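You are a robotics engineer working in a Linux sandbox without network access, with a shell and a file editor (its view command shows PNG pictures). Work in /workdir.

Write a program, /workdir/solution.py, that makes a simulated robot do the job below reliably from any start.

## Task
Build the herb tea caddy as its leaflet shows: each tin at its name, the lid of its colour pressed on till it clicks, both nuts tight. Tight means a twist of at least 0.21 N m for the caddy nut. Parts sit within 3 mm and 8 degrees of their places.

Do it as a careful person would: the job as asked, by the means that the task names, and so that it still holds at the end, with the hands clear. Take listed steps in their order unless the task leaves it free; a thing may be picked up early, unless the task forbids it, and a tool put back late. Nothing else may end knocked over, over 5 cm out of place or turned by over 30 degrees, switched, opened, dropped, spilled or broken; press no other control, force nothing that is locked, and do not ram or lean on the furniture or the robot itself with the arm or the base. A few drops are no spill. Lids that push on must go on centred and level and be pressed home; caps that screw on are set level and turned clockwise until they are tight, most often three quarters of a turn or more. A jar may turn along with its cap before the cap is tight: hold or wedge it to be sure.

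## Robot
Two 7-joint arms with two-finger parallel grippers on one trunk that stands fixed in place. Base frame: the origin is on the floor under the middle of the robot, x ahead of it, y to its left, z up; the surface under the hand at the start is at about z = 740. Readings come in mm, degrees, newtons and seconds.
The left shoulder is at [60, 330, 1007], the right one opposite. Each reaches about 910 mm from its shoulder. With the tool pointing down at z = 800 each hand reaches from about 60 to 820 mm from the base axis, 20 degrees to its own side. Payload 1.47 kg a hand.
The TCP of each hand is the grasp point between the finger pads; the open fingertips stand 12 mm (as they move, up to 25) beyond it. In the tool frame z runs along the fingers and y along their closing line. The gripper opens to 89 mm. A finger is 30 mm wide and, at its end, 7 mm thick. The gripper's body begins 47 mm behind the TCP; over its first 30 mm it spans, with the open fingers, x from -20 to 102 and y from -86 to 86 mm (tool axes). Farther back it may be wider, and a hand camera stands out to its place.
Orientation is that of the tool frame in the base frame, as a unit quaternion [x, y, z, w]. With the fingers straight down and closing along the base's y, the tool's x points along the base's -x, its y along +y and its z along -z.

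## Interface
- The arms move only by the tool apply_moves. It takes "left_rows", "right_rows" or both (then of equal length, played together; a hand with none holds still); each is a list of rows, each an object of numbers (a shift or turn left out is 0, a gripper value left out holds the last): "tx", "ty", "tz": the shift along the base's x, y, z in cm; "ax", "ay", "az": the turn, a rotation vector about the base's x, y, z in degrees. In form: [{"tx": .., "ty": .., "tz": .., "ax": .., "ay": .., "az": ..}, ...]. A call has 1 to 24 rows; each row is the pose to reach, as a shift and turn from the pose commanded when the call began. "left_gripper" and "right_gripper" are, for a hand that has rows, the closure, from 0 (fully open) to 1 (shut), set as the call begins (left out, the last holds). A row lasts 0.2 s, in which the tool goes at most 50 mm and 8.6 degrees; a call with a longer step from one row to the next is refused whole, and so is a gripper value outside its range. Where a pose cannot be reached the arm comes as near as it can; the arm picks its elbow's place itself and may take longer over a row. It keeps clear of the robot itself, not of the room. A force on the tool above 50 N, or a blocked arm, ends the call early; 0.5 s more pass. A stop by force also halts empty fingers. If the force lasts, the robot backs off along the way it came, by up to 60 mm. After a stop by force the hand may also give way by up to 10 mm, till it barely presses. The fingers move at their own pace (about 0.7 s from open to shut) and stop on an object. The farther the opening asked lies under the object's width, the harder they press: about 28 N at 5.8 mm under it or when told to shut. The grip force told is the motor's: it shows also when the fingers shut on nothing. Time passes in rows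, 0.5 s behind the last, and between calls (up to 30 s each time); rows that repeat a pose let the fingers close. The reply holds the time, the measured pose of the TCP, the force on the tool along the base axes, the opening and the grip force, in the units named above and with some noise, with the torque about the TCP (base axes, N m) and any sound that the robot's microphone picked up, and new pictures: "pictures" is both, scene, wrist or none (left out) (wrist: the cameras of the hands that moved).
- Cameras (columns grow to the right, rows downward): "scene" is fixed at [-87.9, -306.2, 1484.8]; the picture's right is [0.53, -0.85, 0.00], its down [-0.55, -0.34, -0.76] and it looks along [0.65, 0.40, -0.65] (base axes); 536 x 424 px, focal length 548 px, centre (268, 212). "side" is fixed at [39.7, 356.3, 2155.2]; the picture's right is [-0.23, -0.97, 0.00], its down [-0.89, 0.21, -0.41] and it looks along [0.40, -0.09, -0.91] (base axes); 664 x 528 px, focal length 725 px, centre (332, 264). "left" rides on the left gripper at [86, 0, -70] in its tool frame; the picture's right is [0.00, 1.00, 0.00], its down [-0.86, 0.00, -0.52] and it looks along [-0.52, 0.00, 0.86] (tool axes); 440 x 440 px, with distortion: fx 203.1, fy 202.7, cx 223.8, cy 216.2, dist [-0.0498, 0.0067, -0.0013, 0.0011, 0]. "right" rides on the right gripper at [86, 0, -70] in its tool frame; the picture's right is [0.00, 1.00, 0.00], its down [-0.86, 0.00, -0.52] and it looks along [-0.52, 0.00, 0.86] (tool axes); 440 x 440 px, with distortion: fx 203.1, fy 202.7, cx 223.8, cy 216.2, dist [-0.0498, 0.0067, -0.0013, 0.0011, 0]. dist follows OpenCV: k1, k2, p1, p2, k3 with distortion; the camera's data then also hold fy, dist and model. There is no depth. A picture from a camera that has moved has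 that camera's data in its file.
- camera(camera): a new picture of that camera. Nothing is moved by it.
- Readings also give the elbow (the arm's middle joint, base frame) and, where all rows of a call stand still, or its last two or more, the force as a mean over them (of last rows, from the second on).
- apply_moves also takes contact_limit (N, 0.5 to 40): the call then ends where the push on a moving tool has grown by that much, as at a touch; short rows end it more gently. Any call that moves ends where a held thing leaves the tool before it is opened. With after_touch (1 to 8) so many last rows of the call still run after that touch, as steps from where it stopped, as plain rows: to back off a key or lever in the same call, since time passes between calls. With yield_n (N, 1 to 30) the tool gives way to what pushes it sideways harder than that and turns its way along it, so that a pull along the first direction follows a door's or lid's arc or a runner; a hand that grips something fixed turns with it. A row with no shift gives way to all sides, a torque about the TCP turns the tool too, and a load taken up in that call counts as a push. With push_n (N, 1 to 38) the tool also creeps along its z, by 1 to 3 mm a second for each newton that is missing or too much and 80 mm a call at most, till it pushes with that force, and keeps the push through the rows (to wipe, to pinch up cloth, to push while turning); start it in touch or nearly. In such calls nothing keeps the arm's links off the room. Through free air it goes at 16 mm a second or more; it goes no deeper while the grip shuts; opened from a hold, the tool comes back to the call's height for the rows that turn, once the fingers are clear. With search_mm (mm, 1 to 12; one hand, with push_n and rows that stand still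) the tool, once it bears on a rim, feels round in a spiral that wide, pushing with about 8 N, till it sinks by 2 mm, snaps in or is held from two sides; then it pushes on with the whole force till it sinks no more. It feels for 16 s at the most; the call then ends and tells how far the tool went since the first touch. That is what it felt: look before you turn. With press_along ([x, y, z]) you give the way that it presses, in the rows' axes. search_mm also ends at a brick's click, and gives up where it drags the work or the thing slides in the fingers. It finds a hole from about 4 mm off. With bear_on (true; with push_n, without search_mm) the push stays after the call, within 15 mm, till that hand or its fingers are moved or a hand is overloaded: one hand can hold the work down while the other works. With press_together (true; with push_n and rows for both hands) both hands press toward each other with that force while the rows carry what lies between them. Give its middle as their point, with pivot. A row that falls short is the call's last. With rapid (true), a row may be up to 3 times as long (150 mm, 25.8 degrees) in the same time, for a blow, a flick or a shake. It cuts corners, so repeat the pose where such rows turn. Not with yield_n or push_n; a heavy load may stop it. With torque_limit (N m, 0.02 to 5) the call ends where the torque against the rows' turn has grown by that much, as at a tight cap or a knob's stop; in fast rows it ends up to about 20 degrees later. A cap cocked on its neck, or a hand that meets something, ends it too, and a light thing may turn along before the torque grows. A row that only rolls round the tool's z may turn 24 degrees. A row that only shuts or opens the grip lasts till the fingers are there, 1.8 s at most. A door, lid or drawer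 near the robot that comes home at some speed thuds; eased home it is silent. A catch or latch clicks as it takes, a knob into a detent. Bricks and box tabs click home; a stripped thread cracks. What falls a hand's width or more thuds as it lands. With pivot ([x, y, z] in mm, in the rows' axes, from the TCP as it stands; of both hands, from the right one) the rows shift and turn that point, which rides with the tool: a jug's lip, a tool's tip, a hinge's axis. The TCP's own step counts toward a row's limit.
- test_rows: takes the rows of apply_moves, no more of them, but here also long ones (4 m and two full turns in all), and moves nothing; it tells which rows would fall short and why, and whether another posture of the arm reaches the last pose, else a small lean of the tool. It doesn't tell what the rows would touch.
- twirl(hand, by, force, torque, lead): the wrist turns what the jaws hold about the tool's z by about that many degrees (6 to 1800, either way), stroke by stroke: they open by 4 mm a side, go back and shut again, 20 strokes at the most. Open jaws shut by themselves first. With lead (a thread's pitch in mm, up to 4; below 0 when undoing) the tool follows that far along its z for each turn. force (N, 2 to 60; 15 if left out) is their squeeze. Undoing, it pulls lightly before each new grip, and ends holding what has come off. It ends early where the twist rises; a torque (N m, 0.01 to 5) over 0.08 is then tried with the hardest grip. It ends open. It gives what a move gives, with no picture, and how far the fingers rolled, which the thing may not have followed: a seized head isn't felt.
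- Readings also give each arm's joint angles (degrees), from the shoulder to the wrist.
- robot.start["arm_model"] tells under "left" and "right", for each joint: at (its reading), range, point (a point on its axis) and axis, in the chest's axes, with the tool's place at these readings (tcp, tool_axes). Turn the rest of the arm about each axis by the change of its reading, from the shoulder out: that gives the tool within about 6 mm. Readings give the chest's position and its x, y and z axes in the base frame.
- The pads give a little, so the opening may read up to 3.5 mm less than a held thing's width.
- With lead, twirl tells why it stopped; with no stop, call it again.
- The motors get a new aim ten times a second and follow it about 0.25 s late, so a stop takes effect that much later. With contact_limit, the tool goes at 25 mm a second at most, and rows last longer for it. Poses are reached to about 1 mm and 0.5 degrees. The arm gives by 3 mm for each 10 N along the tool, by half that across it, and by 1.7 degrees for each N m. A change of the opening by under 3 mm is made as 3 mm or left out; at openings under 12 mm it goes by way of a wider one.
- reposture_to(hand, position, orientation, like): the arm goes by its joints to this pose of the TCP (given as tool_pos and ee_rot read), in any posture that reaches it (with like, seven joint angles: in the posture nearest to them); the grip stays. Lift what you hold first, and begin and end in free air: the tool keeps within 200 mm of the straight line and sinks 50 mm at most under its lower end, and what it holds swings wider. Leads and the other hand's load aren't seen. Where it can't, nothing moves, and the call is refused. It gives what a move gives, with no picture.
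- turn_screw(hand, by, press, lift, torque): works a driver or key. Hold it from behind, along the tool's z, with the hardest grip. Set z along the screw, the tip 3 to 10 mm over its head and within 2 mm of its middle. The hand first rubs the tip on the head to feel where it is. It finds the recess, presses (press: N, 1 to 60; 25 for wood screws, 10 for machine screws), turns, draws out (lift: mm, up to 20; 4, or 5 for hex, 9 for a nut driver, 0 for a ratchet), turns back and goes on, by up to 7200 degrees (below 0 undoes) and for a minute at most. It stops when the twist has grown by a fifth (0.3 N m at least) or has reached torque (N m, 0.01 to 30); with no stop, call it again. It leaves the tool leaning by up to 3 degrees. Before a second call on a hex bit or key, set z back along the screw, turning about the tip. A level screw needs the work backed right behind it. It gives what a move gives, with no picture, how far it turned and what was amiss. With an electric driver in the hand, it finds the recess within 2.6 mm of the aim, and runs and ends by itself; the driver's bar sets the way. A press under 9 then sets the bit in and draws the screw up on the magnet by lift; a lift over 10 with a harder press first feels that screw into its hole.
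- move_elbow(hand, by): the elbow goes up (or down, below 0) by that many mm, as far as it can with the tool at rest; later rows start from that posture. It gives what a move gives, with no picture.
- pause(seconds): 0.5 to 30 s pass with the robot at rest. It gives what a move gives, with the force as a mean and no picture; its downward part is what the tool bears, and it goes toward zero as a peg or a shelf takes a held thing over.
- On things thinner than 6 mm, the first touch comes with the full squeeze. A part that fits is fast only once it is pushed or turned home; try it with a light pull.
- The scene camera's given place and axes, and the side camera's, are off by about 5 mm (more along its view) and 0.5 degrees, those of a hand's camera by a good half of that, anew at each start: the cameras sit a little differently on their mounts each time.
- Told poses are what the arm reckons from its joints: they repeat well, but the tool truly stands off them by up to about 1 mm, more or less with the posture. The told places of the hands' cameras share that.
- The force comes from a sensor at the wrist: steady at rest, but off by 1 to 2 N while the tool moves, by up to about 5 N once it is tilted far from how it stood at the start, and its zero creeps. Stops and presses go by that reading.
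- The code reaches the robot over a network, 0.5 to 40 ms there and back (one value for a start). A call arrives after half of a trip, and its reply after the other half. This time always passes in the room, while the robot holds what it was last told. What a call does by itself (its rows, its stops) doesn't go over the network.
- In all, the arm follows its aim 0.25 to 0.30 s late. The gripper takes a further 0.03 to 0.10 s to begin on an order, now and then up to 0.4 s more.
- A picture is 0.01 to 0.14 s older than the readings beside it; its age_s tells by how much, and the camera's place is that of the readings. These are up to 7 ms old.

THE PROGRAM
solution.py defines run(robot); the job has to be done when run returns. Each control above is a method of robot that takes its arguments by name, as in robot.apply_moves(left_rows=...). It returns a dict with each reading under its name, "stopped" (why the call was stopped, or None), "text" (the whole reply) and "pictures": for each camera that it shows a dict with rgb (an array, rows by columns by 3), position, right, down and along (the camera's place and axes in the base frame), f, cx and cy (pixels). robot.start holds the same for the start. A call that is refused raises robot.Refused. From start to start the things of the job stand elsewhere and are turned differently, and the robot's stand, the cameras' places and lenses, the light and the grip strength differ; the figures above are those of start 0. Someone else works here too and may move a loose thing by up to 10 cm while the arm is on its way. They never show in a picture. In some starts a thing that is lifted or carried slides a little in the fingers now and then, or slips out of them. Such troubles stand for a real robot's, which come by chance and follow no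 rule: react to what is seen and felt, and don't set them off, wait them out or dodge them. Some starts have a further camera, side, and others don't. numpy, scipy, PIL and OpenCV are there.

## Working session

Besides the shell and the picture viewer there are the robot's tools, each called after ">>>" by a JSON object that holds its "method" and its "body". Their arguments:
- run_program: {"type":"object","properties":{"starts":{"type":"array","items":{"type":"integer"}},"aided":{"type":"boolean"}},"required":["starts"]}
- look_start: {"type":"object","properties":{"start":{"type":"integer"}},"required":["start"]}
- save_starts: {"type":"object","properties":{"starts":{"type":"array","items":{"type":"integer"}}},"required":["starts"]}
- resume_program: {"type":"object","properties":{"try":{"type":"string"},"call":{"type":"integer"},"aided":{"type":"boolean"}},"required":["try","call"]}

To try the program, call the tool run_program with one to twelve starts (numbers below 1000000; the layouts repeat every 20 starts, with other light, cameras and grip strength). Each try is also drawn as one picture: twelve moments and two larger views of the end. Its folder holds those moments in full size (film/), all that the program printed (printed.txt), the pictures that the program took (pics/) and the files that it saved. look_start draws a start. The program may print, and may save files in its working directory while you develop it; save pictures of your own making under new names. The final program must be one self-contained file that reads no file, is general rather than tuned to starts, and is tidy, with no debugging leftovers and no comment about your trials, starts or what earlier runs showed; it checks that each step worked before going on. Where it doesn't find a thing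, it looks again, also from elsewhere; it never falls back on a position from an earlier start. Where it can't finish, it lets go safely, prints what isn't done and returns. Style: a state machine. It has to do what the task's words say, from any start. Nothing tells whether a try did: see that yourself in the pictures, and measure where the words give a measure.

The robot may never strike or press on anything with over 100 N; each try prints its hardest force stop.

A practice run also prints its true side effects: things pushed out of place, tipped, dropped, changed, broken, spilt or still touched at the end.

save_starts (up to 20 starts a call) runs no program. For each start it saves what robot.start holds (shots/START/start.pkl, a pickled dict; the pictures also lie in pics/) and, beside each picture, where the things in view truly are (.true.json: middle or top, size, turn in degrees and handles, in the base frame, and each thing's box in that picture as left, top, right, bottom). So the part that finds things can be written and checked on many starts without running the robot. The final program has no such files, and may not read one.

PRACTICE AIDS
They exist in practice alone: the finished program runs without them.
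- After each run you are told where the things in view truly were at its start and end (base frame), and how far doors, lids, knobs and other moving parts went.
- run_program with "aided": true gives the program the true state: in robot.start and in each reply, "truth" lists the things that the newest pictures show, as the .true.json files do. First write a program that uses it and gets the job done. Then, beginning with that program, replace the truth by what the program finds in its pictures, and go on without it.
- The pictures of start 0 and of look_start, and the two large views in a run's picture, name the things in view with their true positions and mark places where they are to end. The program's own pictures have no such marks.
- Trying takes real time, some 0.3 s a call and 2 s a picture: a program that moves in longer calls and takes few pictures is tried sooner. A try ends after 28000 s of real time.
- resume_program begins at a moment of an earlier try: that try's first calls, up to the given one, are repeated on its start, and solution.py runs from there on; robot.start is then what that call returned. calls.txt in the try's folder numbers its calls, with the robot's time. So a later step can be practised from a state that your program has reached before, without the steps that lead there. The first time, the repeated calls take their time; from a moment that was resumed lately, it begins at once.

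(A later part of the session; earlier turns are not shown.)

>>> {"method": "run_program", "body": {"starts": [148,149,150,151,152,153,154,155,156,157,158,159], "aided": true}}

```text
start 148: the program ran to its end; ended at 1486 s after 745 calls; force stops 0; side effects: none; picture: runs/043_start148/film.png
truly, at the start (base frame, mm): herb caddy box middle [557.0, 171.0, 774.0], turned -20.0 degrees; long divider middle [540.0, 460.0, 767.0], turned -90.0 degrees; cross divider middle [620.0, 532.0, 767.0], turned -90.0 degrees; cross divider middle [620.0, 388.0, 767.0], turned -90.0 degrees; chamomile tin middle [705.0, -232.0, 779.0], turned -90.0 degrees; mint tin middle [794.0, -174.0, 763.0], turned -99.0 degrees; horchata tin middle [691.0, -47.0, 779.0], turned 18.0 degrees; aniseed tin middle [611.0, -262.0, 779.0], turned 170.0 degrees; guayusa tin middle [617.0, -187.0, 779.0], turned -173.0 degrees; verbena tin middle [623.0, -68.0, 779.0], turned -90.0 degrees; caddy handle middle [703.0, 546.0, 786.0], turned 92.0 degrees; yellow tin lid middle [445.0, -288.0, 753.0], turned -1.0 degrees; green tin lid middle [465.0, -150.0, 756.0], turned -90.0 degrees; pink tin lid middle [465.0, -68.0, 756.0], turned -90.0 degrees; blue tin lid middle [543.0, -232.0, 756.0], turned -90.0 degrees; purple tin lid middle [543.0, -150.0, 756.0], turned -90.0 degrees
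truly, at the end (base frame, mm): herb caddy box middle [557.0, 173.0, 774.0], turned -20.0 degrees; long divider middle [557.0, 173.0, 770.0], turned 160.0 degrees; cross divider middle [585.0, 162.0, 770.0], turned -110.0 degrees; cross divider middle [529.0, 183.0, 770.0], turned -110.0 degrees; chamomile tin middle [511.0, 221.0, 782.0], turned 9.0 degrees; mint tin middle [566.0, 200.0, 782.0], turned 25.0 degrees; horchata tin middle [623.0, 180.0, 782.0], turned 73.0 degrees; aniseed tin middle [491.0, 164.0, 782.0], turned -120.0 degrees; guayusa tin middle [547.0, 144.0, 782.0], turned -179.0 degrees; verbena tin middle [604.0, 123.0, 782.0], turned -170.0 degrees; caddy handle middle [556.0, 173.0, 831.0], turned -20.0 degrees; yellow tin lid middle [511.0, 221.0, 811.0], turned 100.0 degrees; green tin lid middle [566.0, 200.0, 811.0], turned -65.0 degrees; pink tin lid middle [623.0, 180.0, 811.0], turned -20.0 degrees; blue tin lid middle [491.0, 164.0, 811.0], turned -20.0 degrees; purple tin lid middle [547.0, 144.0, 811.0], turned -20.0 degrees
                                                                                                                                                                                                                                                                                                                                                                                                                                                                                                                                                                                                                                                                                                                                                                                                                                                                                                                                                                                                                                                                                                                                                                                                                                                                                                                                                                         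                                                                                                                                                                                                                                                                                                                                                                                                                                                                                                                                                                                                                                                                                                                                                                                                                                                                                                                                                                                                                                                   
J [174.   67.8 149.3 161.8  97.6  93.6 115.8] rss 397 MB
SUMMARY calls 745 pics 124 clock 1486 cpu 216 searches 0; skipped None; miss None; not done []; troubles None

start 149: the program ran to its end; ended at 1843 s after 922 calls; force stops 0; side effects: none; picture: runs/043_start149/film.png
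truly, at the start (base frame, mm): herb caddy box middle [624.0, 82.0, 774.0], turned -23.0 degrees; long divider middle [590.0, 410.0, 767.0], turned -90.0 degrees; cross divider middle [670.0, 482.0, 767.0], turned -90.0 degrees; cross divider middle [670.0, 338.0, 767.0], turned -90.0 degrees; chamomile tin middle [758.0, -288.0, 779.0], turned -88.0 degrees; mint tin middle [785.0, -213.0, 779.0], turned -2.0 degrees; horchata tin middle [752.0, -124.0, 779.0], turned -88.0 degrees; aniseed tin middle [676.0, -291.0, 779.0], turned -88.0 degrees; guayusa tin middle [673.0, -209.0, 779.0], turned -88.0 degrees; verbena tin middle [669.0, -100.0, 779.0], turned -116.0 degrees; caddy handle middle [768.0, 356.0, 786.0], turned -97.0 degrees; yellow tin lid middle [542.0, -277.0, 756.0], turned 3.0 degrees; green tin lid middle [515.0, -215.0, 756.0], turned -88.0 degrees; pink tin lid middle [512.0, -133.0, 756.0], turned -88.0 degrees; blue tin lid middle [645.0, -394.0, 747.0], turned -70.0 degrees; purple tin lid middle [593.0, -212.0, 756.0], turned -88.0 degrees
truly, at the end (base frame, mm): herb caddy box middle [586.0, 99.0, 774.0], turned -23.0 degrees; long divider middle [586.0, 99.0, 770.0], turned 156.0 degrees; cross divider middle [558.0, 110.0, 770.0], turned 67.0 degrees; cross divider middle [613.0, 87.0, 770.0], turned -113.0 degrees; chamomile tin middle [543.0, 149.0, 782.0], turned -47.0 degrees; mint tin middle [598.0, 126.0, 782.0], turned 4.0 degrees; horchata tin middle [653.0, 103.0, 782.0], turned -81.0 degrees; aniseed tin middle [518.0, 95.0, 782.0], turned -6.0 degrees; guayusa tin middle [573.0, 71.0, 782.0], turned -20.0 degrees; verbena tin middle [628.0, 47.0, 782.0], turned -155.0 degrees; caddy handle middle [586.0, 98.0, 831.0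], turned 156.0 degrees; yellow tin lid middle [543.0, 149.0, 811.0], turned 55.0 degrees; green tin lid middle [598.0, 126.0, 811.0], turned -81.0 degrees; pink tin lid middle [653.0, 103.0, 811.0], turned -32.0 degrees; blue tin lid middle [518.0, 95.0, 811.0], turned -30.0 degrees; purple tin lid middle [573.0, 71.0, 811.0], turned 68.0 degrees
                                                                                                                                                                                                                                                                                                                                                                                                                                                                                                                                                                                                                                                                                                                                                                                                                                                                                                                                                                                                                                                                                                                                                                                                                                                                                                                                                                                                                                                                                                                                                                                                                                                                                                                                                                                                                                                                                                                                                                                                                                                                                                                                  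                                                                                                                                                                                                                       
J [ 54.5  66.5  38.8 161.8  81.6  89.3 113.2] rss 372 MB
SUMMARY calls 922 pics 159 clock 1843 cpu 227 searches 1; skipped None; miss None; not done []; troubles ['second cross divider/aim: the second cross divider left the fingers']

start 150: the program did not end by itself; ended at 256 s after 132 calls; force stops 0; side effects: none; picture: runs/043_start150/film.png
truly, at the start (base frame, mm): herb caddy box middle [631.0, 233.0, 774.0], turned -27.0 degrees; long divider middle [597.0, 572.0, 767.0], turned -89.0 degrees; cross divider middle [676.0, 645.0, 767.0], turned -89.0 degrees; cross divider middle [677.0, 501.0, 767.0], turned -89.0 degrees; chamomile tin middle [776.0, -143.0, 779.0], turned -13.0 degrees; mint tin middle [736.0, -57.0, 779.0], turned 173.0 degrees; horchata tin middle [755.0, 32.0, 779.0], turned -90.0 degrees; aniseed tin middle [673.0, -132.0, 779.0], turned -90.0 degrees; guayusa tin middle [659.0, -43.0, 779.0], turned 167.0 degrees; verbena tin middle [687.0, 44.0, 779.0], turned 116.0 degrees; caddy handle middle [770.0, 646.0, 786.0], turned 114.0 degrees; yellow tin lid middle [499.0, -165.0, 756.0], turned 156.0 degrees; green tin lid middle [515.0, -50.0, 756.0], turned -90.0 degrees; pink tin lid middle [515.0, 32.0, 756.0], turned -90.0 degrees; blue tin lid middle [570.0, -211.0, 747.0], turned 178.0 degrees; purple tin lid middle [593.0, -50.0, 756.0], turned -90.0 degrees
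truly, at the end (base frame, mm): herb caddy box middle [631.0, 233.0, 774.0], turned -27.0 degrees; long divider middle [631.0, 233.0, 770.0], turned 153.0 degrees; cross divider middle [658.0, 219.0, 770.0], turned -117.0 degrees; cross divider middle [604.0, 247.0, 770.0], turned -117.0 degrees; chamomile tin middle [776.0, -143.0, 779.0], turned -13.0 degrees; mint tin middle [736.0, -57.0, 779.0], turned 173.0 degrees; horchata tin middle [693.0, 407.0, 767.0], turned -160.0 degrees; aniseed tin middle [673.0, -132.0, 779.0], turned -90.0 degrees; guayusa tin middle [659.0, -43.0, 779.0], turned 167.0 degrees; verbena tin middle [687.0, 44.0, 779.0], turned 116.0 degrees; caddy handle middle [770.0, 646.0, 786.0], turned 114.0 degrees; yellow tin lid middle [499.0, -165.0, 756.0], turned 156.0 degrees; green tin lid middle [515.0, -50.0, 756.0], turned -90.0 degrees; pink tin lid middle [515.0, 32.0, 756.0], turned -90.0 degrees; blue tin lid middle [570.0, -211.0, 747.0], turned 178.0 degrees; purple tin lid middle [593.0, -50.0, 756.0], turned -90.0 degrees
-0.1 -0. ] r[ 0. -0.  0.] -> [708.8 356.4 800.0|-180.0/0.0]
        true pink tin d[-0.2  0.4 -0. ] tilt0(0) yaw0.0 
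  CHOOSE: pink tin  (call 115, pic 30, clock 230, cpu 127)
  LOCATE: pink tin  (call 115, pic 30, clock 230, cpu 127)
    plan pink tin left tool [708.8 356.4 804.2|0.0/0.0] tw178 slack69 pitch0 gap66 spot None 0.1s
      #116 l n6 {'left_gripper': 0.26} -> [708.4 356.1 874.0|-0.1/0.3] F[-0.1, 0.1, -0.1] T-0.01 g65.5/0 
    refit pink tin v31(1) ok e0.87 c0.85 d[-0.8 -0.1 -0. ] r[-0. -0. -0.] -> [708.0 356.3 800.0|-180.0/0.0]
        true pink tin d[-1.   0.3 -0. ] tilt0(0) yaw0.0 
  PICK: pink tin  (call 117, pic 31, clock 232, cpu 127)
      #118 l n4  -> [708.1 356.5 844.2|-0.1/0.3] F[-0.2, 0.1, -0.1] T0.00 g65.5/0 
      #119 l n11 {'contact_limit': 4} -> [708.6 356.5 803.8|-0.1/0.3] F[-0.2, 0.1, -0.1] T-0.01 g65.5/0 
    refit pink tin v32(1) ok e0.82 c0.78 d[-0.2  0.3  0. ] r[-0.  0. -0.] -> [707.9 356.6 800.0|-180.0/0.0]
        true pink tin d[-1.1  0.6  0. ] tilt0(0) yaw0.0 
      #121 l n2 {'left_gripper': 1.0} -> [708.6 356.5 804.5|-0.1/0.2] F[-0.2, -0.1, 0.1] T0.00 g46.0/28 
  LIFT: pink tin  (call 121, pic 32, clock 237, cpu 127)
      #122 l n2  -> [708.4 356.5 809.5|-0.1/0.2] F[-0.1, 0.1, -0.5] T-0.01 g46.0/28 
      #123 l n7  -> [708.0 356.4 874.4|-0.1/0.2] F[-0.1, -0.1, -0.5] T-0.01 g46.0/28 
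  CARRY: pink tin  (call 123, pic 32, clock 240, cpu 127)
  AIM: pink tin  (call 123, pic 32, clock 240, cpu 127)
      #124 l n9  -> [703.9 299.6 909.3|-12.3/0.1] F[-0.1, 0.0, -0.4] T-0.01 g0.0/23 stopped in row 4 (left hand): the held thing left the tool; the commanded pose is now the measured one
  !!TROUBLE the pink tin left the fingers
pink tin: the pink tin left the fingers
  RECOVER: pink tin  (call 124, pic 32, clock 242, cpu 127)
      #125 l n2 {'left_gripper': 0.91} -> [703.7 299.6 909.1|-12.3/0.1] F[-0.1, 0.0, -0.1] T0.00 g7.9/0 
      #126 l n2  -> [703.8 299.6 909.1|-12.3/0.1] F[-0.1, -0.1, -0.2] T0.00 g7.9/0 
  SEARCH: pink tin  (call 126, pic 32, clock 244, cpu 127)
      #127 l n16 {'left_gripper': 0.0} -> [683.9 253.3 959.9|-112.7/0.2] F[0.0, 0.2, 0.1] T-0.01 g88.3/0 
      #129 l n17 {'left_gripper': 0.0} -> [725.0 298.8 965.2|-2.6/8.0] F[0.1, 0.0, -0.2] T0.00 g88.3/0 
      #131 l n17 {'left_gripper': 0.0} -> [688.6 347.3 960.0|107.4/0.2] F[0.0, 0.0, -0.1] T0.00 g88.3/0 
    refit box v35(3) ok e0.94 c0.70 d[-0.1  0.  -0. ] r[-0.  -0.   0.1] -> [630.7 232.8 789.7|-26.7/0.0]
        true box d[-0.3 -0.2  0.7] yaw0.3

start 151: the program ran to its end; ended at 1750 s after 863 calls; force stops 0; side effects: none; picture: runs/043_start151/film.png
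truly, at the start (base frame, mm): herb caddy box middle [609.0, 261.0, 774.0], turned -167.0 degrees; long divider middle [582.0, 571.0, 767.0], turned -92.0 degrees; cross divider middle [664.0, 640.0, 767.0], turned -92.0 degrees; cross divider middle [659.0, 496.0, 767.0], turned -92.0 degrees; chamomile tin middle [793.0, -147.0, 779.0], turned 19.0 degrees; mint tin middle [787.0, -32.0, 779.0], turned -61.0 degrees; horchata tin middle [743.0, 40.0, 779.0], turned 14.0 degrees; aniseed tin middle [679.0, -241.0, 763.0], turned 179.0 degrees; guayusa tin middle [676.0, -52.0, 779.0], turned -89.0 degrees; verbena tin middle [675.0, 30.0, 779.0], turned -89.0 degrees; caddy handle middle [726.0, 590.0, 790.0], turned -99.0 degrees; yellow tin lid middle [520.0, -192.0, 754.0], turned 177.0 degrees; green tin lid middle [518.0, -55.0, 756.0], turned -89.0 degrees; pink tin lid middle [517.0, 27.0, 756.0], turned -89.0 degrees; blue tin lid middle [596.0, -182.0, 756.0], turned -104.0 degrees; purple tin lid middle [596.0, -53.0, 756.0], turned -89.0 degrees
truly, at the end (base frame, mm): herb caddy box middle [607.0, 263.0, 774.0], turned -167.0 degrees; long divider middle [608.0, 263.0, 770.0], turned -167.0 degrees; cross divider middle [637.0, 269.0, 770.0], turned 103.0 degrees; cross divider middle [579.0, 256.0, 770.0], turned 103.0 degrees; chamomile tin middle [672.0, 247.0, 782.0], turned 108.0 degrees; mint tin middle [614.0, 233.0, 782.0], turned -18.0 degrees; horchata tin middle [556.0, 220.0, 782.0], turned 88.0 degrees; aniseed tin middle [660.0, 306.0, 782.0], turned -75.0 degrees; guayusa tin middle [600.0, 291.0, 782.0], turned -94.0 degrees; verbena tin middle [543.0, 278.0, 782.0], turned -135.0 degrees; caddy handle middle [608.0, 262.0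, 831.0], turned -167.0 degrees; yellow tin lid middle [672.0, 247.0, 811.0], turned -65.0 degrees; green tin lid middle [614.0, 233.0, 811.0], turned -31.0 degrees; pink tin lid middle [556.0, 220.0, 811.0], turned -111.0 degrees; blue tin lid middle [660.0, 306.0, 811.0], turned -11.0 degrees; purple tin lid middle [600.0, 291.0, 811.0], turned -58.0 degrees
                                                                                                                                                                                                                                                                                                                                                                                                                                                                                                                                                                                                                                                                                                                                                                                                                                                                                                                                                                                                                                                                                                                                                                                                                                                                                                                                                                                                                                                                                                                                                                                                                                                                                                                                                                                                                                                                                                                                                                                                                                                                                                                     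                                                                                                    
J [ 65.9  69.9  55.4 162.5 139.4  90.5 134.4] rss 398 MB
SUMMARY calls 863 pics 154 clock 1750 cpu 253 searches 4; skipped None; miss None; not done []; troubles ['purple tin/lift: the purple tin left the fingers', 'blue lid/aim: the blue lid left the fingers', 'first nut/aim: the first nut left the fingers', 'second nut/aim: the second nut left the fingers']

start 152: the simulator could not run this start; take another

start 153: the simulator could not run this start; take another

start 154: the program ran to its end; ended at 1518 s after 754 calls; force stops 0; side effects: none; picture: runs/043_start154/film.png
truly, at the start (base frame, mm): herb caddy box middle [518.0, 206.0, 774.0], turned 93.0 degrees; long divider middle [540.0, 510.0, 767.0], turned -90.0 degrees; cross divider middle [620.0, 582.0, 767.0], turned -90.0 degrees; cross divider middle [620.0, 438.0, 767.0], turned -90.0 degrees; chamomile tin middle [861.0, -132.0, 770.0], turned 57.0 degrees; mint tin middle [780.0, -124.0, 770.0], turned -164.0 degrees; horchata tin middle [705.0, -18.0, 779.0], turned -90.0 degrees; aniseed tin middle [636.0, -275.0, 763.0], turned -180.0 degrees; guayusa tin middle [623.0, -100.0, 779.0], turned -90.0 degrees; verbena tin middle [623.0, -18.0, 779.0], turned -90.0 degrees; caddy handle middle [705.0, 510.0, 790.0], turned -90.0 degrees; yellow tin lid middle [491.0, -250.0, 752.0], turned -6.0 degrees; green tin lid middle [465.0, -100.0, 756.0], turned -90.0 degrees; pink tin lid middle [462.0, 3.0, 756.0], turned 176.0 degrees; blue tin lid middle [588.0, -170.0, 756.0], turned 175.0 degrees; purple tin lid middle [543.0, -100.0, 756.0],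 turned -90.0 degrees
truly, at the end (base frame, mm): herb caddy box middle [517.0, 205.0, 774.0], turned 93.0 degrees; long divider middle [517.0, 205.0, 770.0], turned 93.0 degrees; cross divider middle [515.0, 235.0, 770.0], turned -177.0 degrees; cross divider middle [519.0, 175.0, 770.0], turned -177.0 degrees; chamomile tin middle [491.0, 144.0, 782.0], turned 32.0 degrees; mint tin middle [487.0, 203.0, 782.0], turned 154.0 degrees; horchata tin middle [483.0, 263.0, 782.0], turned -102.0 degrees; aniseed tin middle [551.0, 147.0, 782.0], turned -63.0 degrees; guayusa tin middle [547.0, 207.0, 782.0], turned -13.0 degrees; verbena tin middle [543.0, 266.0, 782.0], turned -56.0 degrees; caddy handle middle [516.0, 205.0, 831.0], turned 93.0 degrees; yellow tin lid middle [491.0, 144.0, 811.0], turned -1.0 degrees; green tin lid middle [487.0, 203.0, 811.0], turned -176.0 degrees; pink tin lid middle [483.0, 263.0, 811.0], turned -134.0 degrees; blue tin lid middle [551.0, 147.0, 811.0], turned -151.0 degrees; purple tin lid middle [547.0, 207.0, 811.0], turned 19.0 degrees
                                                                                                                                                                                                                                                                                                                                                                                                                                                                                                                                                                                                                                                                                                                                                                                                                                                                                                                                                                                                                                                                                                                                                                                                                                                                                                                                                    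                                                                                                                                                                                                                                                                                                                                                                                                                                                                                                                                                                                                                                                                                                                                                                                                                                                                                                                                                                                                                               
J [ 48.3  67.4  35.4 162.2  48.   88.1 119.6] rss 380 MB
SUMMARY calls 754 pics 133 clock 1518 cpu 230 searches 1; skipped None; miss None; not done []; troubles ['blue tin/locate: it does not show clearly']

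start 155: the program ran to its end; ended at 1629 s after 821 calls; force stops 0; side effects: none; picture: runs/043_start155/film.png
truly, at the start (base frame, mm): herb caddy box middle [559.0, 102.0, 774.0], turned 74.0 degrees; long divider middle [540.0, 410.0, 767.0], turned -90.0 degrees; cross divider middle [620.0, 482.0, 767.0], turned -90.0 degrees; cross divider middle [620.0, 338.0, 767.0], turned -90.0 degrees; chamomile tin middle [704.0, -280.0, 779.0], turned -90.0 degrees; mint tin middle [704.0, -198.0, 779.0], turned -90.0 degrees; horchata tin middle [703.0, -116.0, 779.0], turned -90.0 degrees; aniseed tin middle [622.0, -281.0, 779.0], turned -90.0 degrees; guayusa tin middle [622.0, -199.0, 779.0], turned -90.0 degrees; verbena tin middle [621.0, -117.0, 779.0], turned -90.0 degrees; caddy handle middle [715.0, 514.0, 786.0], turned -109.0 degrees; yellow tin lid middle [448.0, -347.0, 752.0], turned 61.0 degrees; green tin lid middle [464.0, -199.0, 756.0], turned -90.0 degrees; pink tin lid middle [464.0, -117.0, 756.0], turned -90.0 degrees; blue tin lid middle [552.0, -355.0, 747.0], turned 111.0 degrees; purple tin lid middle [542.0, -199.0, 756.0], turned -90.0 degrees
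truly, at the end (base frame, mm): herb caddy box middle [556.0, 102.0, 774.0], turned 75.0 degrees; long divider middle [556.0, 102.0, 770.0], turned 75.0 degrees; cross divider middle [564.0, 131.0, 770.0], turned 165.0 degrees; cross divider middle [548.0, 73.0, 770.0], turned 165.0 degrees; chamomile tin middle [512.0, 51.0, 782.0], turned -118.0 degrees; mint tin middle [527.0, 109.0, 782.0], turned -135.0 degrees; horchata tin middle [543.0, 168.0, 782.0], turned -104.0 degrees; aniseed tin middle [570.0, 36.0, 782.0], turned 14.0 degrees; guayusa tin middle [584.0, 93.0, 782.0], turned -31.0 degrees; verbena tin middle [602.0, 151.0, 782.0], turned -59.0 degrees; caddy handle middle [556.0, 102.0, 831.0], turned 75.0 degrees; yellow tin lid middle [512.0, 51.0, 811.0], turned 167.0 degrees; green tin lid middle [527.0, 109.0, 811.0], turned -30.0 degrees; pink tin lid middle [543.0, 168.0, 811.0], turned -165.0 degrees; blue tin lid middle [570.0, 36.0, 811.0], turned -39.0 degrees; purple tin lid middle [584.0, 93.0, 811.0], turned -16.0 degrees
                                                                                                                                                                                                                                                                                                                                                                                                                                                                                                                                                                                                                                                                                                                                                                                                                                                                                                                                                                                                                                                                                                                                                                                                                                                                                                                                                                                 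                                                                                                                                                                                                                                                                                                                                                                                                                                                                                                                                                                                                                                                                                                                                                                                                                                                                                                   
J [ 48.5  68.9  42.4 161.2  24.7  86.9 114. ] rss 363 MB
SUMMARY calls 821 pics 137 clock 1629 cpu 218 searches 0; skipped None; miss None; not done []; troubles ['pink tin/pick: the fingers met something on the way down', 'orange tin/insert: it does not go in', 'orange tin/insert: it does not go in']

start 156: the simulator could not run this start; take another

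start 157: the program ran to its end; ended at 1519 s after 757 calls; force stops 0; side effects: none; picture: runs/043_start157/film.png
truly, at the start (base frame, mm): herb caddy box middle [521.0, 200.0, 774.0], turned -124.0 degrees; long divider middle [540.0, 510.0, 767.0], turned -90.0 degrees; cross divider middle [620.0, 582.0, 767.0], turned -90.0 degrees; cross divider middle [620.0, 438.0, 767.0], turned -90.0 degrees; chamomile tin middle [736.0, -187.0, 779.0], turned -25.0 degrees; mint tin middle [730.0, -77.0, 779.0], turned -99.0 degrees; horchata tin middle [713.0, 13.0, 779.0], turned 156.0 degrees; aniseed tin middle [633.0, -169.0, 779.0], turned 46.0 degrees; guayusa tin middle [610.0, -83.0, 779.0], turned 165.0 degrees; verbena tin middle [623.0, -18.0, 779.0], turned -90.0 degrees; caddy handle middle [697.0, 593.0, 786.0], turned 73.0 degrees; yellow tin lid middle [423.0, -256.0, 747.0], turned -5.0 degrees; green tin lid middle [465.0, -100.0, 756.0], turned -90.0 degrees; pink tin lid middle [471.0, -6.0, 756.0], turned 110.0 degrees; blue tin lid middle [538.0, -241.0, 753.0], turned -18.0 degrees; purple tin lid middle [543.0, -100.0, 756.0], turned -90.0 degrees
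truly, at the end (base frame, mm): herb caddy box middle [518.0, 201.0, 774.0], turned -124.0 degrees; long divider middle [518.0, 201.0, 770.0], turned -124.0 degrees; cross divider middle [502.0, 176.0, 770.0], turned 146.0 degrees; cross divider middle [535.0, 226.0, 770.0], turned 146.0 degrees; chamomile tin middle [575.0, 233.0, 782.0], turned 74.0 degrees; mint tin middle [543.0, 184.0, 782.0], turned 1.0 degrees; horchata tin middle [511.0, 133.0, 782.0], turned 152.0 degrees; aniseed tin middle [526.0, 268.0, 782.0], turned -170.0 degrees; guayusa tin middle [493.0, 217.0, 782.0], turned -154.0 degrees; verbena tin middle [460.0, 168.0, 782.0], turned -64.0 degrees; caddy handle middle [518.0, 202.0, 831.0], turned 56.0 degrees; yellow tin lid middle [575.0, 233.0, 811.0], turned -174.0 degrees; green tin lid middle [543.0, 184.0, 811.0], turned -20.0 degrees; pink tin lid middle [511.0, 133.0, 811.0], turned 46.0 degrees; blue tin lid middle [526.0, 268.0, 811.0], turned -159.0 degrees; purple tin lid middle [493.0, 217.0, 811.0], turned -139.0 degrees
                                                                                                                                                                                                                                                                                                                                                                                                                                                                                                                                                                                                                                                                                                                                                                                                                                                                                                                                                                                                                                                                                                                                                                                                                                                                                                                                                                        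                                                                                                                                                                                                                                                                                                                                                                                                                                                                                                                                                                                                                                                                                                                                                                                                                                                                                                                                                                                                                                                    
J [ 44.6  62.   39.9 161.9  25.6  86.4 121.2] rss 343 MB
SUMMARY calls 757 pics 121 clock 1519 cpu 217 searches 0; skipped None; miss None; not done []; troubles None

start 158: the program ran to its end; ended at 1394 s after 704 calls; force stops 0; side effects: none; picture: runs/043_start158/film.png
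truly, at the start (base frame, mm): herb caddy box middle [584.0, 326.0, 774.0], turned -17.0 degrees; long divider middle [540.0, 610.0, 767.0], turned -90.0 degrees; cross divider middle [620.0, 682.0, 767.0], turned -90.0 degrees; cross divider middle [620.0, 538.0, 767.0], turned -90.0 degrees; chamomile tin middle [705.0, -82.0, 779.0], turned -90.0 degrees; mint tin middle [765.0, 9.0, 775.0], turned 28.0 degrees; horchata tin middle [705.0, 82.0, 779.0], turned -90.0 degrees; aniseed tin middle [622.0, -184.0, 763.0], turned 1.0 degrees; guayusa tin middle [623.0, 0.0, 779.0], turned -90.0 degrees; verbena tin middle [623.0, 82.0, 779.0], turned -90.0 degrees; caddy handle middle [705.0, 610.0, 790.0], turned -90.0 degrees; yellow tin lid middle [454.0, -151.0, 752.0], turned 11.0 degrees; green tin lid middle [465.0, 0.0, 756.0], turned -90.0 degrees; pink tin lid middle [465.0, 82.0, 756.0], turned -90.0 degrees; blue tin lid middle [543.0, -82.0, 756.0], turned -90.0 degrees; purple tin lid middle [543.0, 0.0, 756.0], turned -90.0 degrees
truly, at the end (base frame, mm): herb caddy box middle [584.0, 328.0, 774.0], turned -17.0 degrees; long divider middle [584.0, 328.0, 770.0], turned 163.0 degrees; cross divider middle [555.0, 336.0, 770.0], turned -107.0 degrees; cross divider middle [613.0, 318.0, 770.0], turned -107.0 degrees; chamomile tin middle [535.0, 374.0, 782.0], turned -63.0 degrees; mint tin middle [593.0, 357.0, 782.0], turned 12.0 degrees; horchata tin middle [652.0, 338.0, 782.0], turned -93.0 degrees; aniseed tin middle [518.0, 317.0, 782.0], turned 133.0 degrees; guayusa tin middle [576.0, 299.0, 782.0], turned -33.0 degrees; verbena tin middle [632.0, 282.0, 782.0], turned 12.0 degrees; caddy handle middle [585.0, 328.0, 831.0], turned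 162.0 degrees; yellow tin lid middle [535.0, 374.0, 811.0], turned 83.0 degrees; green tin lid middle [593.0, 357.0, 811.0], turned -93.0 degrees; pink tin lid middle [652.0, 338.0, 811.0], turned -62.0 degrees; blue tin lid middle [518.0, 317.0, 811.0], turned -62.0 degrees; purple tin lid middle [576.0, 299.0, 811.0], turned 13.0 degrees
                                                                                                                                                                                                                                                                                                                                                                                                                                                                                                                                                                                                                                                                                                                                                                                                                                                                                                                                                                                                                                                                                                                                                                                                                                                                                                                                                                                                                                                                                                                                                                                                                                                                                                                                                                                                                                                                                                                                                                                                                                                                                                                                         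                                                                                                                                                                                                                                                                                   
J [ 66.2  70.7  68.  161.9  71.1  94.2 125. ] rss 401 MB
SUMMARY calls 704 pics 115 clock 1394 cpu 219 searches 0; skipped None; miss None; not done []; troubles None

start 159: the program ran to its end; ended at 1587 s after 779 calls; force stops 0; side effects: none; picture: runs/043_start159/film.png
truly, at the start (base frame, mm): herb caddy box middle [597.0, 201.0, 774.0], turned -90.0 degrees; long divider middle [537.0, 506.0, 767.0], turned -91.0 degrees; cross divider middle [618.0, 578.0, 767.0], turned -91.0 degrees; cross divider middle [617.0, 434.0, 767.0], turned -91.0 degrees; chamomile tin middle [705.0, -182.0, 779.0], turned -90.0 degrees; mint tin middle [767.0, -99.0, 774.0], turned -140.0 degrees; horchata tin middle [705.0, -18.0, 779.0], turned -90.0 degrees; aniseed tin middle [629.0, -273.0, 763.0], turned -179.0 degrees; guayusa tin middle [623.0, -100.0, 779.0], turned -90.0 degrees; verbena tin middle [623.0, -18.0, 779.0], turned -90.0 degrees; caddy handle middle [702.0, 505.0, 790.0], turned -91.0 degrees; yellow tin lid middle [438.0, -231.0, 753.0], turned 168.0 degrees; green tin lid middle [476.0, -87.0, 756.0], turned 89.0 degrees; pink tin lid middle [465.0, -18.0, 756.0], turned -90.0 degrees; blue tin lid middle [588.0, -166.0, 756.0], turned -3.0 degrees; purple tin lid middle [543.0, -100.0, 756.0], turned -90.0 degrees
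truly, at the end (base frame, mm): herb caddy box middle [595.0, 200.0, 774.0], turned -89.0 degrees; long divider middle [596.0, 201.0, 770.0], turned 91.0 degrees; cross divider middle [596.0, 171.0, 770.0], turned -179.0 degrees; cross divider middle [595.0, 231.0, 770.0], turned -179.0 degrees; chamomile tin middle [626.0, 262.0, 782.0], turned -117.0 degrees; mint tin middle [626.0, 201.0, 782.0], turned -154.0 degrees; horchata tin middle [627.0, 141.0, 782.0], turned -122.0 degrees; aniseed tin middle [564.0, 260.0, 782.0], turned 7.0 degrees; guayusa tin middle [566.0, 199.0, 782.0], turned -89.0 degrees; verbena tin middle [567.0, 139.0, 782.0], turned -58.0 degrees; caddy handle middle [596.0, 201.0, 831.0], turned 91.0 degrees; yellow tin lid middle [626.0, 262.0, 811.0], turned 91.0 degrees; green tin lid middle [626.0, 201.0, 811.0], turned 31.0 degrees; pink tin lid middle [627.0, 141.0, 811.0], turned -89.0 degrees; blue tin lid middle [564.0, 260.0, 811.0], turned -47.0 degrees; purple tin lid middle [566.0, 199.0, 811.0], turned -89.0 degrees
                                                                                                                                                                                                                                                                                                                                                                                                                                                                                                                                                                                                                                                                                                                                                                                                                                                                                                                                                                                                                                                                                                                                                                                                                                                                                                                                                                           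                                                                                                                                                                                                                                                                                                                                                                                                                                                                                                                                                                                                                                                                                                                                                                                                                                                                                                                                                        
J [ 99.5  62.   66.2 160.9 165.6  87.5 162.4] rss 400 MB
SUMMARY calls 779 pics 128 clock 1586 cpu 224 searches 2; skipped None; miss None; not done []; troubles ['pink tin/pick: it is not between the fingers', 'yellow lid/pick: the fingers shut to 0 mm']
```

```bash
cd /workdir; ls runs | grep 043; ls -la runs/043_start150 runs/043_start152 2>&1 | head -40; tail -c 1500 runs/043_start150/printed.txt; tail -5 runs/043_start150/calls.txt; free -m; ps aux --sort=-rss | head -8; df -h /workdir /tmp
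```

```text
043_start148
043_start149
043_start150
043_start151
043_start152
043_start153
043_start154
043_start155
043_start156
043_start157
043_start158
043_start159
runs/043_start150:
total 1732
drwxr-xr-x   4 agent agent    4096 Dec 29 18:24 .
drwxr-xr-x 135 agent agent    4096 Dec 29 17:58 ..
-rw-r--r--   1 agent agent    2845 Jan  1  1970 calls.txt
drwxr-xr-x   2 agent agent    4096 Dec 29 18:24 film
-rw-r--r--   1 agent agent 1606959 Jan  1  1970 film.png
drwxr-xr-x   2 agent agent    4096 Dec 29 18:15 pics
-rw-r--r--   1 agent agent   21096 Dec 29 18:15 printed.txt
-rw-r--r--   1 agent agent  113238 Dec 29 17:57 solution.py

runs/043_start152:
total 216
drwxr-xr-x   4 agent agent   4096 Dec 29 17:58 .
drwxr-xr-x 135 agent agent   4096 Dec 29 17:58 ..
drwxr-xr-x   2 agent agent  20480 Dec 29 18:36 .link
drwxr-xr-x   2 agent agent  12288 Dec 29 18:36 pics
-rw-r--r--   1 agent agent  57567 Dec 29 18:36 printed.txt
-rw-r--r--   1 agent agent 113238 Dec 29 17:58 solution.py
t0(0) yaw0.0 
      #121 l n2 {'left_gripper': 1.0} -> [708.6 356.5 804.5|-0.1/0.2] F[-0.2, -0.1, 0.1] T0.00 g46.0/28 
  LIFT: pink tin  (call 121, pic 32, clock 237, cpu 127)
      #122 l n2  -> [708.4 356.5 809.5|-0.1/0.2] F[-0.1, 0.1, -0.5] T-0.01 g46.0/28 
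      #123 l n7  -> [708.0 356.4 874.4|-0.1/0.2] F[-0.1, -0.1, -0.5] T-0.01 g46.0/28 
  CARRY: pink tin  (call 123, pic 32, clock 240, cpu 127)
  AIM: pink tin  (call 123, pic 32, clock 240, cpu 127)
      #124 l n9  -> [703.9 299.6 909.3|-12.3/0.1] F[-0.1, 0.0, -0.4] T-0.01 g0.0/23 stopped in row 4 (left hand): the held thing left the tool; the commanded pose is now the measured one
  !!TROUBLE the pink tin left the fingers
pink tin: the pink tin left the fingers
  RECOVER: pink tin  (call 124, pic 32, clock 242, cpu 127)
      #125 l n2 {'left_gripper': 0.91} -> [703.7 299.6 909.1|-12.3/0.1] F[-0.1, 0.0, -0.1] T0.00 g7.9/0 
      #126 l n2  -> [703.8 299.6 909.1|-12.3/0.1] F[-0.1, -0.1, -0.2] T0.00 g7.9/0 
  SEARCH: pink tin  (call 126, pic 32, clock 244, cpu 127)
      #127 l n16 {'left_gripper': 0.0} -> [683.9 253.3 959.9|-112.7/0.2] F[0.0, 0.2, 0.1] T-0.01 g88.3/0 
      #129 l n17 {'left_gripper': 0.0} -> [725.0 298.8 965.2|-2.6/8.0] F[0.1, 0.0, -0.2] T0.00 g88.3/0 
      #131 l n17 {'left_gripper': 0.0} -> [688.6 347.3 960.0|107.4/0.2] F[0.0, 0.0, -0.1] T0.00 g88.3/0 
    refit box v35(3) ok e0.94 c0.70 d[-0.1  0.  -0. ] r[-0.  -0.   0.1] -> [630.7 232.8 789.7|-26.7/0.0]
        true box d[-0.3 -0.2  0.7] yaw0.3
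128 247.6 s camera
129 251.6 s apply_moves
130 251.6 s camera
131 255.6 s apply_moves
132 255.7 s camera
               total        used        free      shared  buff/cache   available
Mem:            3984         375        3300          13         551        3608
Swap:              0           0           0
USER       PID %CPU %MEM    VSZ   RSS TTY      STAT START   TIME COMMAND
root         1  0.5  0.3  67716 15188 ?        S<Ll Dec28   6:03 /process_api --firecracker-init --addr 0.0.0.0:2024 --max-ws-buffer-size 32768 --block-local-connections --log-vsock-port 5002 --control-vsock-port 5001 --listen-vsock-port 2024 --tcp-readiness-only --auth-required
agent    22112  0.0  0.1   7112  4208 ?        R    19:13   0:00 ps aux --sort=-rss
agent      432  0.0  0.0   6076  3304 ?        Ss   Dec28   0:01 bash /dev/fd/3
agent    22101  0.0  0.0   6076  3296 ?        S    19:13   0:00 bash /dev/fd/3
agent    22113  0.0  0.0   7696  3140 ?        S    19:13   0:00 head -8
agent    22102  0.0  0.0   5816  2884 ?        S    19:13   0:00 bash /dev/fd/3
Filesystem      Size  Used Avail Use% Mounted on
/dev/vda        252G  8.5G   73G  11% /
/dev/vda        252G  8.5G   73G  11% /
```

View /workdir/runs/043_start150/film.png

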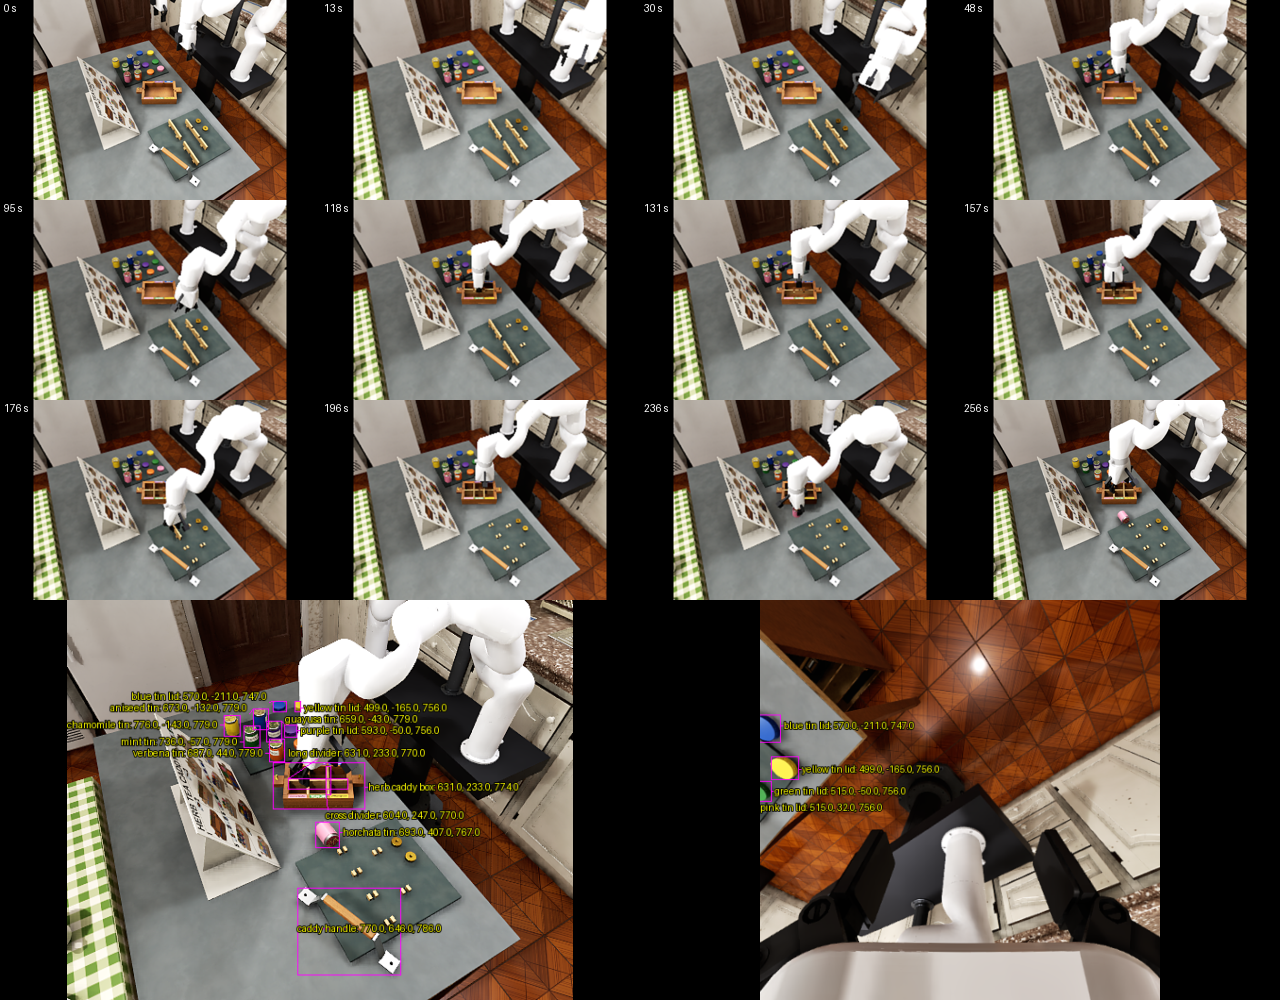

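```bash
cd /workdir && cat lg; grep -n -E 'TROUBLE|find |SEARCH|plan ' runs/043_start152/printed.txt | tail -40 | cut -c1-200; W=200 ./lg 043_start152 'purple tin left' 12
```

```text
#!/bin/bash
# lg RUN PATTERN [N] [occurrence]
f=$(ls -d /workdir/runs/$1*|head -1)/printed.txt
grep -v '^ *$' $f | sed -e "s/'contact_limit': /cl/; s/'[a-z]*_gripper': /gr/; s/stopped in row/row/; s/(left hand): //; s/(right hand): //; s/^ *//; s/(call.*clock/(t/; s/, cpu.*)/)/" | cut -c1-${W:-200} | awk -v p="$2" -v k=${4:-1} '$0~p{c++} c>=k' | head -${3:-40}
45:    find yellow tin e0.72 c0.71 [824.3 -181.2 802.6|0.3/0.6] 3s
46:    find orange tin e0.81 c0.66 [661.5 -19.6 809.5|0.0/0.3] 5s
47:    find purple tin e0.78 c0.69 [668.4 -101.5 809.4|-0.1/0.1] 4s
48:    find blue tin e0.71 c0.85 [674.9 -183.2 809.8|-0.2/0.4] 5s
49:    find handle e0.90 c0.60 [751.7 550.2 830.8|82.8/0.1] 2s
50:    find first nut e0.87 c0.91 [486.1 497.8 762.4|0.0/0.2] 2s
51:    find second nut e0.87 c0.85 [540.0 460.6 762.3|-0.0/0.3] 2s
52:    find mat e0.88 c0.62 [628.4 512.7 749.2|-2.3/0.2] 2s
53:    find mat e0.66 c0.64 [630.0 -102.7 750.5|4.9/0.3] 2s
69:    plan long divider left tool [584.1 515.0 792.2|87.8/0.2] tw248 slack164 pitch0 gap28 spot None 0.0s
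113:    plan first cross divider left tool [666.8 581.0 800.2|87.8/8.0] tw245 slack77 pitch8 gap28 spot None 0.0s
156:    plan second cross divider left tool [661.2 437.1 800.1|87.7/8.0] tw258 slack115 pitch8 gap28 spot None 0.0s
199:    plan pink tin right tool [740.1 -15.4 797.0|44.8/16.3] tw200 slack33 pitch16 gap66 spot [564.6 89.3 800.0|-135.0/0.0] 2.0s
233:    plan pink tin left tool [565.7 89.8 804.2|-30.0/0.0] tw175 slack158 pitch0 gap66 spot None 0.1s
271:    plan green tin right tool [812.4 -101.2 790.8|0.6/21.6] tw163 slack13 pitch32 gap66 spot [564.6 89.3 800.0|-135.0/0.0] 0.4s
306:    plan green tin left tool [566.2 88.8 804.2|-30.0/0.0] tw175 slack157 pitch0 gap66 spot None 0.1s
344:    plan yellow tin right tool [820.1 -182.3 789.3|15.2/15.4] tw184 slack8 pitch16 gap66 spot [564.6 89.3 800.0|-135.0/0.0] 0.4s
379:    plan yellow tin left tool [566.9 89.8 804.2|-30.0/0.0] tw175 slack157 pitch0 gap66 spot None 0.1s
417:    plan orange tin left tool [661.5 -19.6 813.7|-30.0/0.3] tw180 slack23 pitch0 gap66 spot None 0.1s
456:    plan purple tin right tool [668.4 -101.5 796.6|14.9/0.1] tw174 slack68 pitch0 gap66 spot [564.6 89.3 800.0|-135.0/0.0] 1.2s
491:    plan purple tin left tool [565.4 89.5 804.2|-30.0/0.0] tw175 slack158 pitch0 gap66 spot None 0.2s
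510:  !!TROUBLE the purple tin left the fingers
515:  SEARCH: purple tin  (call 271, pic 63, clock 524, cpu 169)
521:    find purple tin NONE 0s
535:    find purple tin NONE 11s
536:  !!TROUBLE it is not to be seen
540:  SEARCH: purple tin  (call 302, pic 77, clock 592, cpu 181)
554:    find purple tin NONE 9s
555:  !!TROUBLE it is not to be seen
559:  SEARCH: purple tin  (call 327, pic 88, clock 637, cpu 190)
573:    find purple tin NONE 9s
574:  !!TROUBLE it is not to be seen
578:  SEARCH: purple tin  (call 352, pic 99, clock 681, cpu 199)
592:    find purple tin e0.57 c0.60 [662.8 273.9 796.4|-115.6/99.2] 27s
594:    plan purple tin right tool [635.7 227.0 818.5|60.7/30.8] tw196 slack31 pitch130 gap53 spot None 2.4s
605:    plan purple tin left tool [636.7 230.7 816.7|62.8/14.0] tw253 slack149 pitch114 gap53 spot None 3.3s
617:    plan purple tin left tool [642.3 229.7 814.2|59.3/1.0] tw249 slack128 pitch98 gap58 spot None 2.2s
622:  !!TROUBLE it does not show clearly
626:  SEARCH: purple tin  (call 394, pic 115, clock 794, cpu 236)
633:    find purple tin NONE 0s
plan purple tin left tool [565.4 89.5 804.2|-30.0/0.0] tw175 slack158 pitch0 gap66 spot None 0.2s
#258 r n21  -> [300.5 -518.6 1059.5|-38.4/0.2] F[-0.1, 0.0, 0.0] T0.01 g66.5/0 
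#259 l n0 {'hand': 'left', 'by': 300} -> [300.3 519.6 1059.7|38.6/0.1] F[0.4, -0.2, 0.9] T0.00 g88.8/0 left hand out of reach, approached as far as the arm can: row 1
#260 l n0 {'hand': 'left', 'position': [580.0, 330.1, 1007.0], 'like': [0, 20, 0, 95, 0, 65, 0], 'orientation': [1.0, -6.123233995736766e-17, 0.0, 0.0]} -> [580.2 329.0 1006.8|0.0/0.1] F[0.3, 0.0, 0.7
#261 l n8 {gr0.26} -> [565.4 90.2 874.5|-29.9/0.2] F[0.5, -0.2, 0.8] T0.00 g65.5/0 
refit purple tin v62(1) ok e0.87 c0.81 d[0. 1. 0.] r[-0. -0.  0.] -> [565.4 90.5 800.0|-135.0/0.0]
true purple tin d[-0.6 -0.5  0. ] tilt0(0) yaw0.0 
PICK: purple tin  (t 508)
#263 l n4  -> [565.5 91.3 844.3|-29.9/0.2] F[0.1, -0.4, 0.8] T-0.01 g65.5/0 
#264 l n11 {cl4} -> [565.3 91.3 804.4|-29.9/0.2] F[0.3, -0.1, 0.6] T0.00 g65.5/0 
refit purple tin v63(1) ok e0.77 c0.83 d[-0.6  0.1  0. ] r[ 0.  0. -0.] -> [564.9 90.7 800.0|-135.0/0.0]
true purple tin d[-1.1 -0.3  0. ] tilt0(0) yaw0.0 
```

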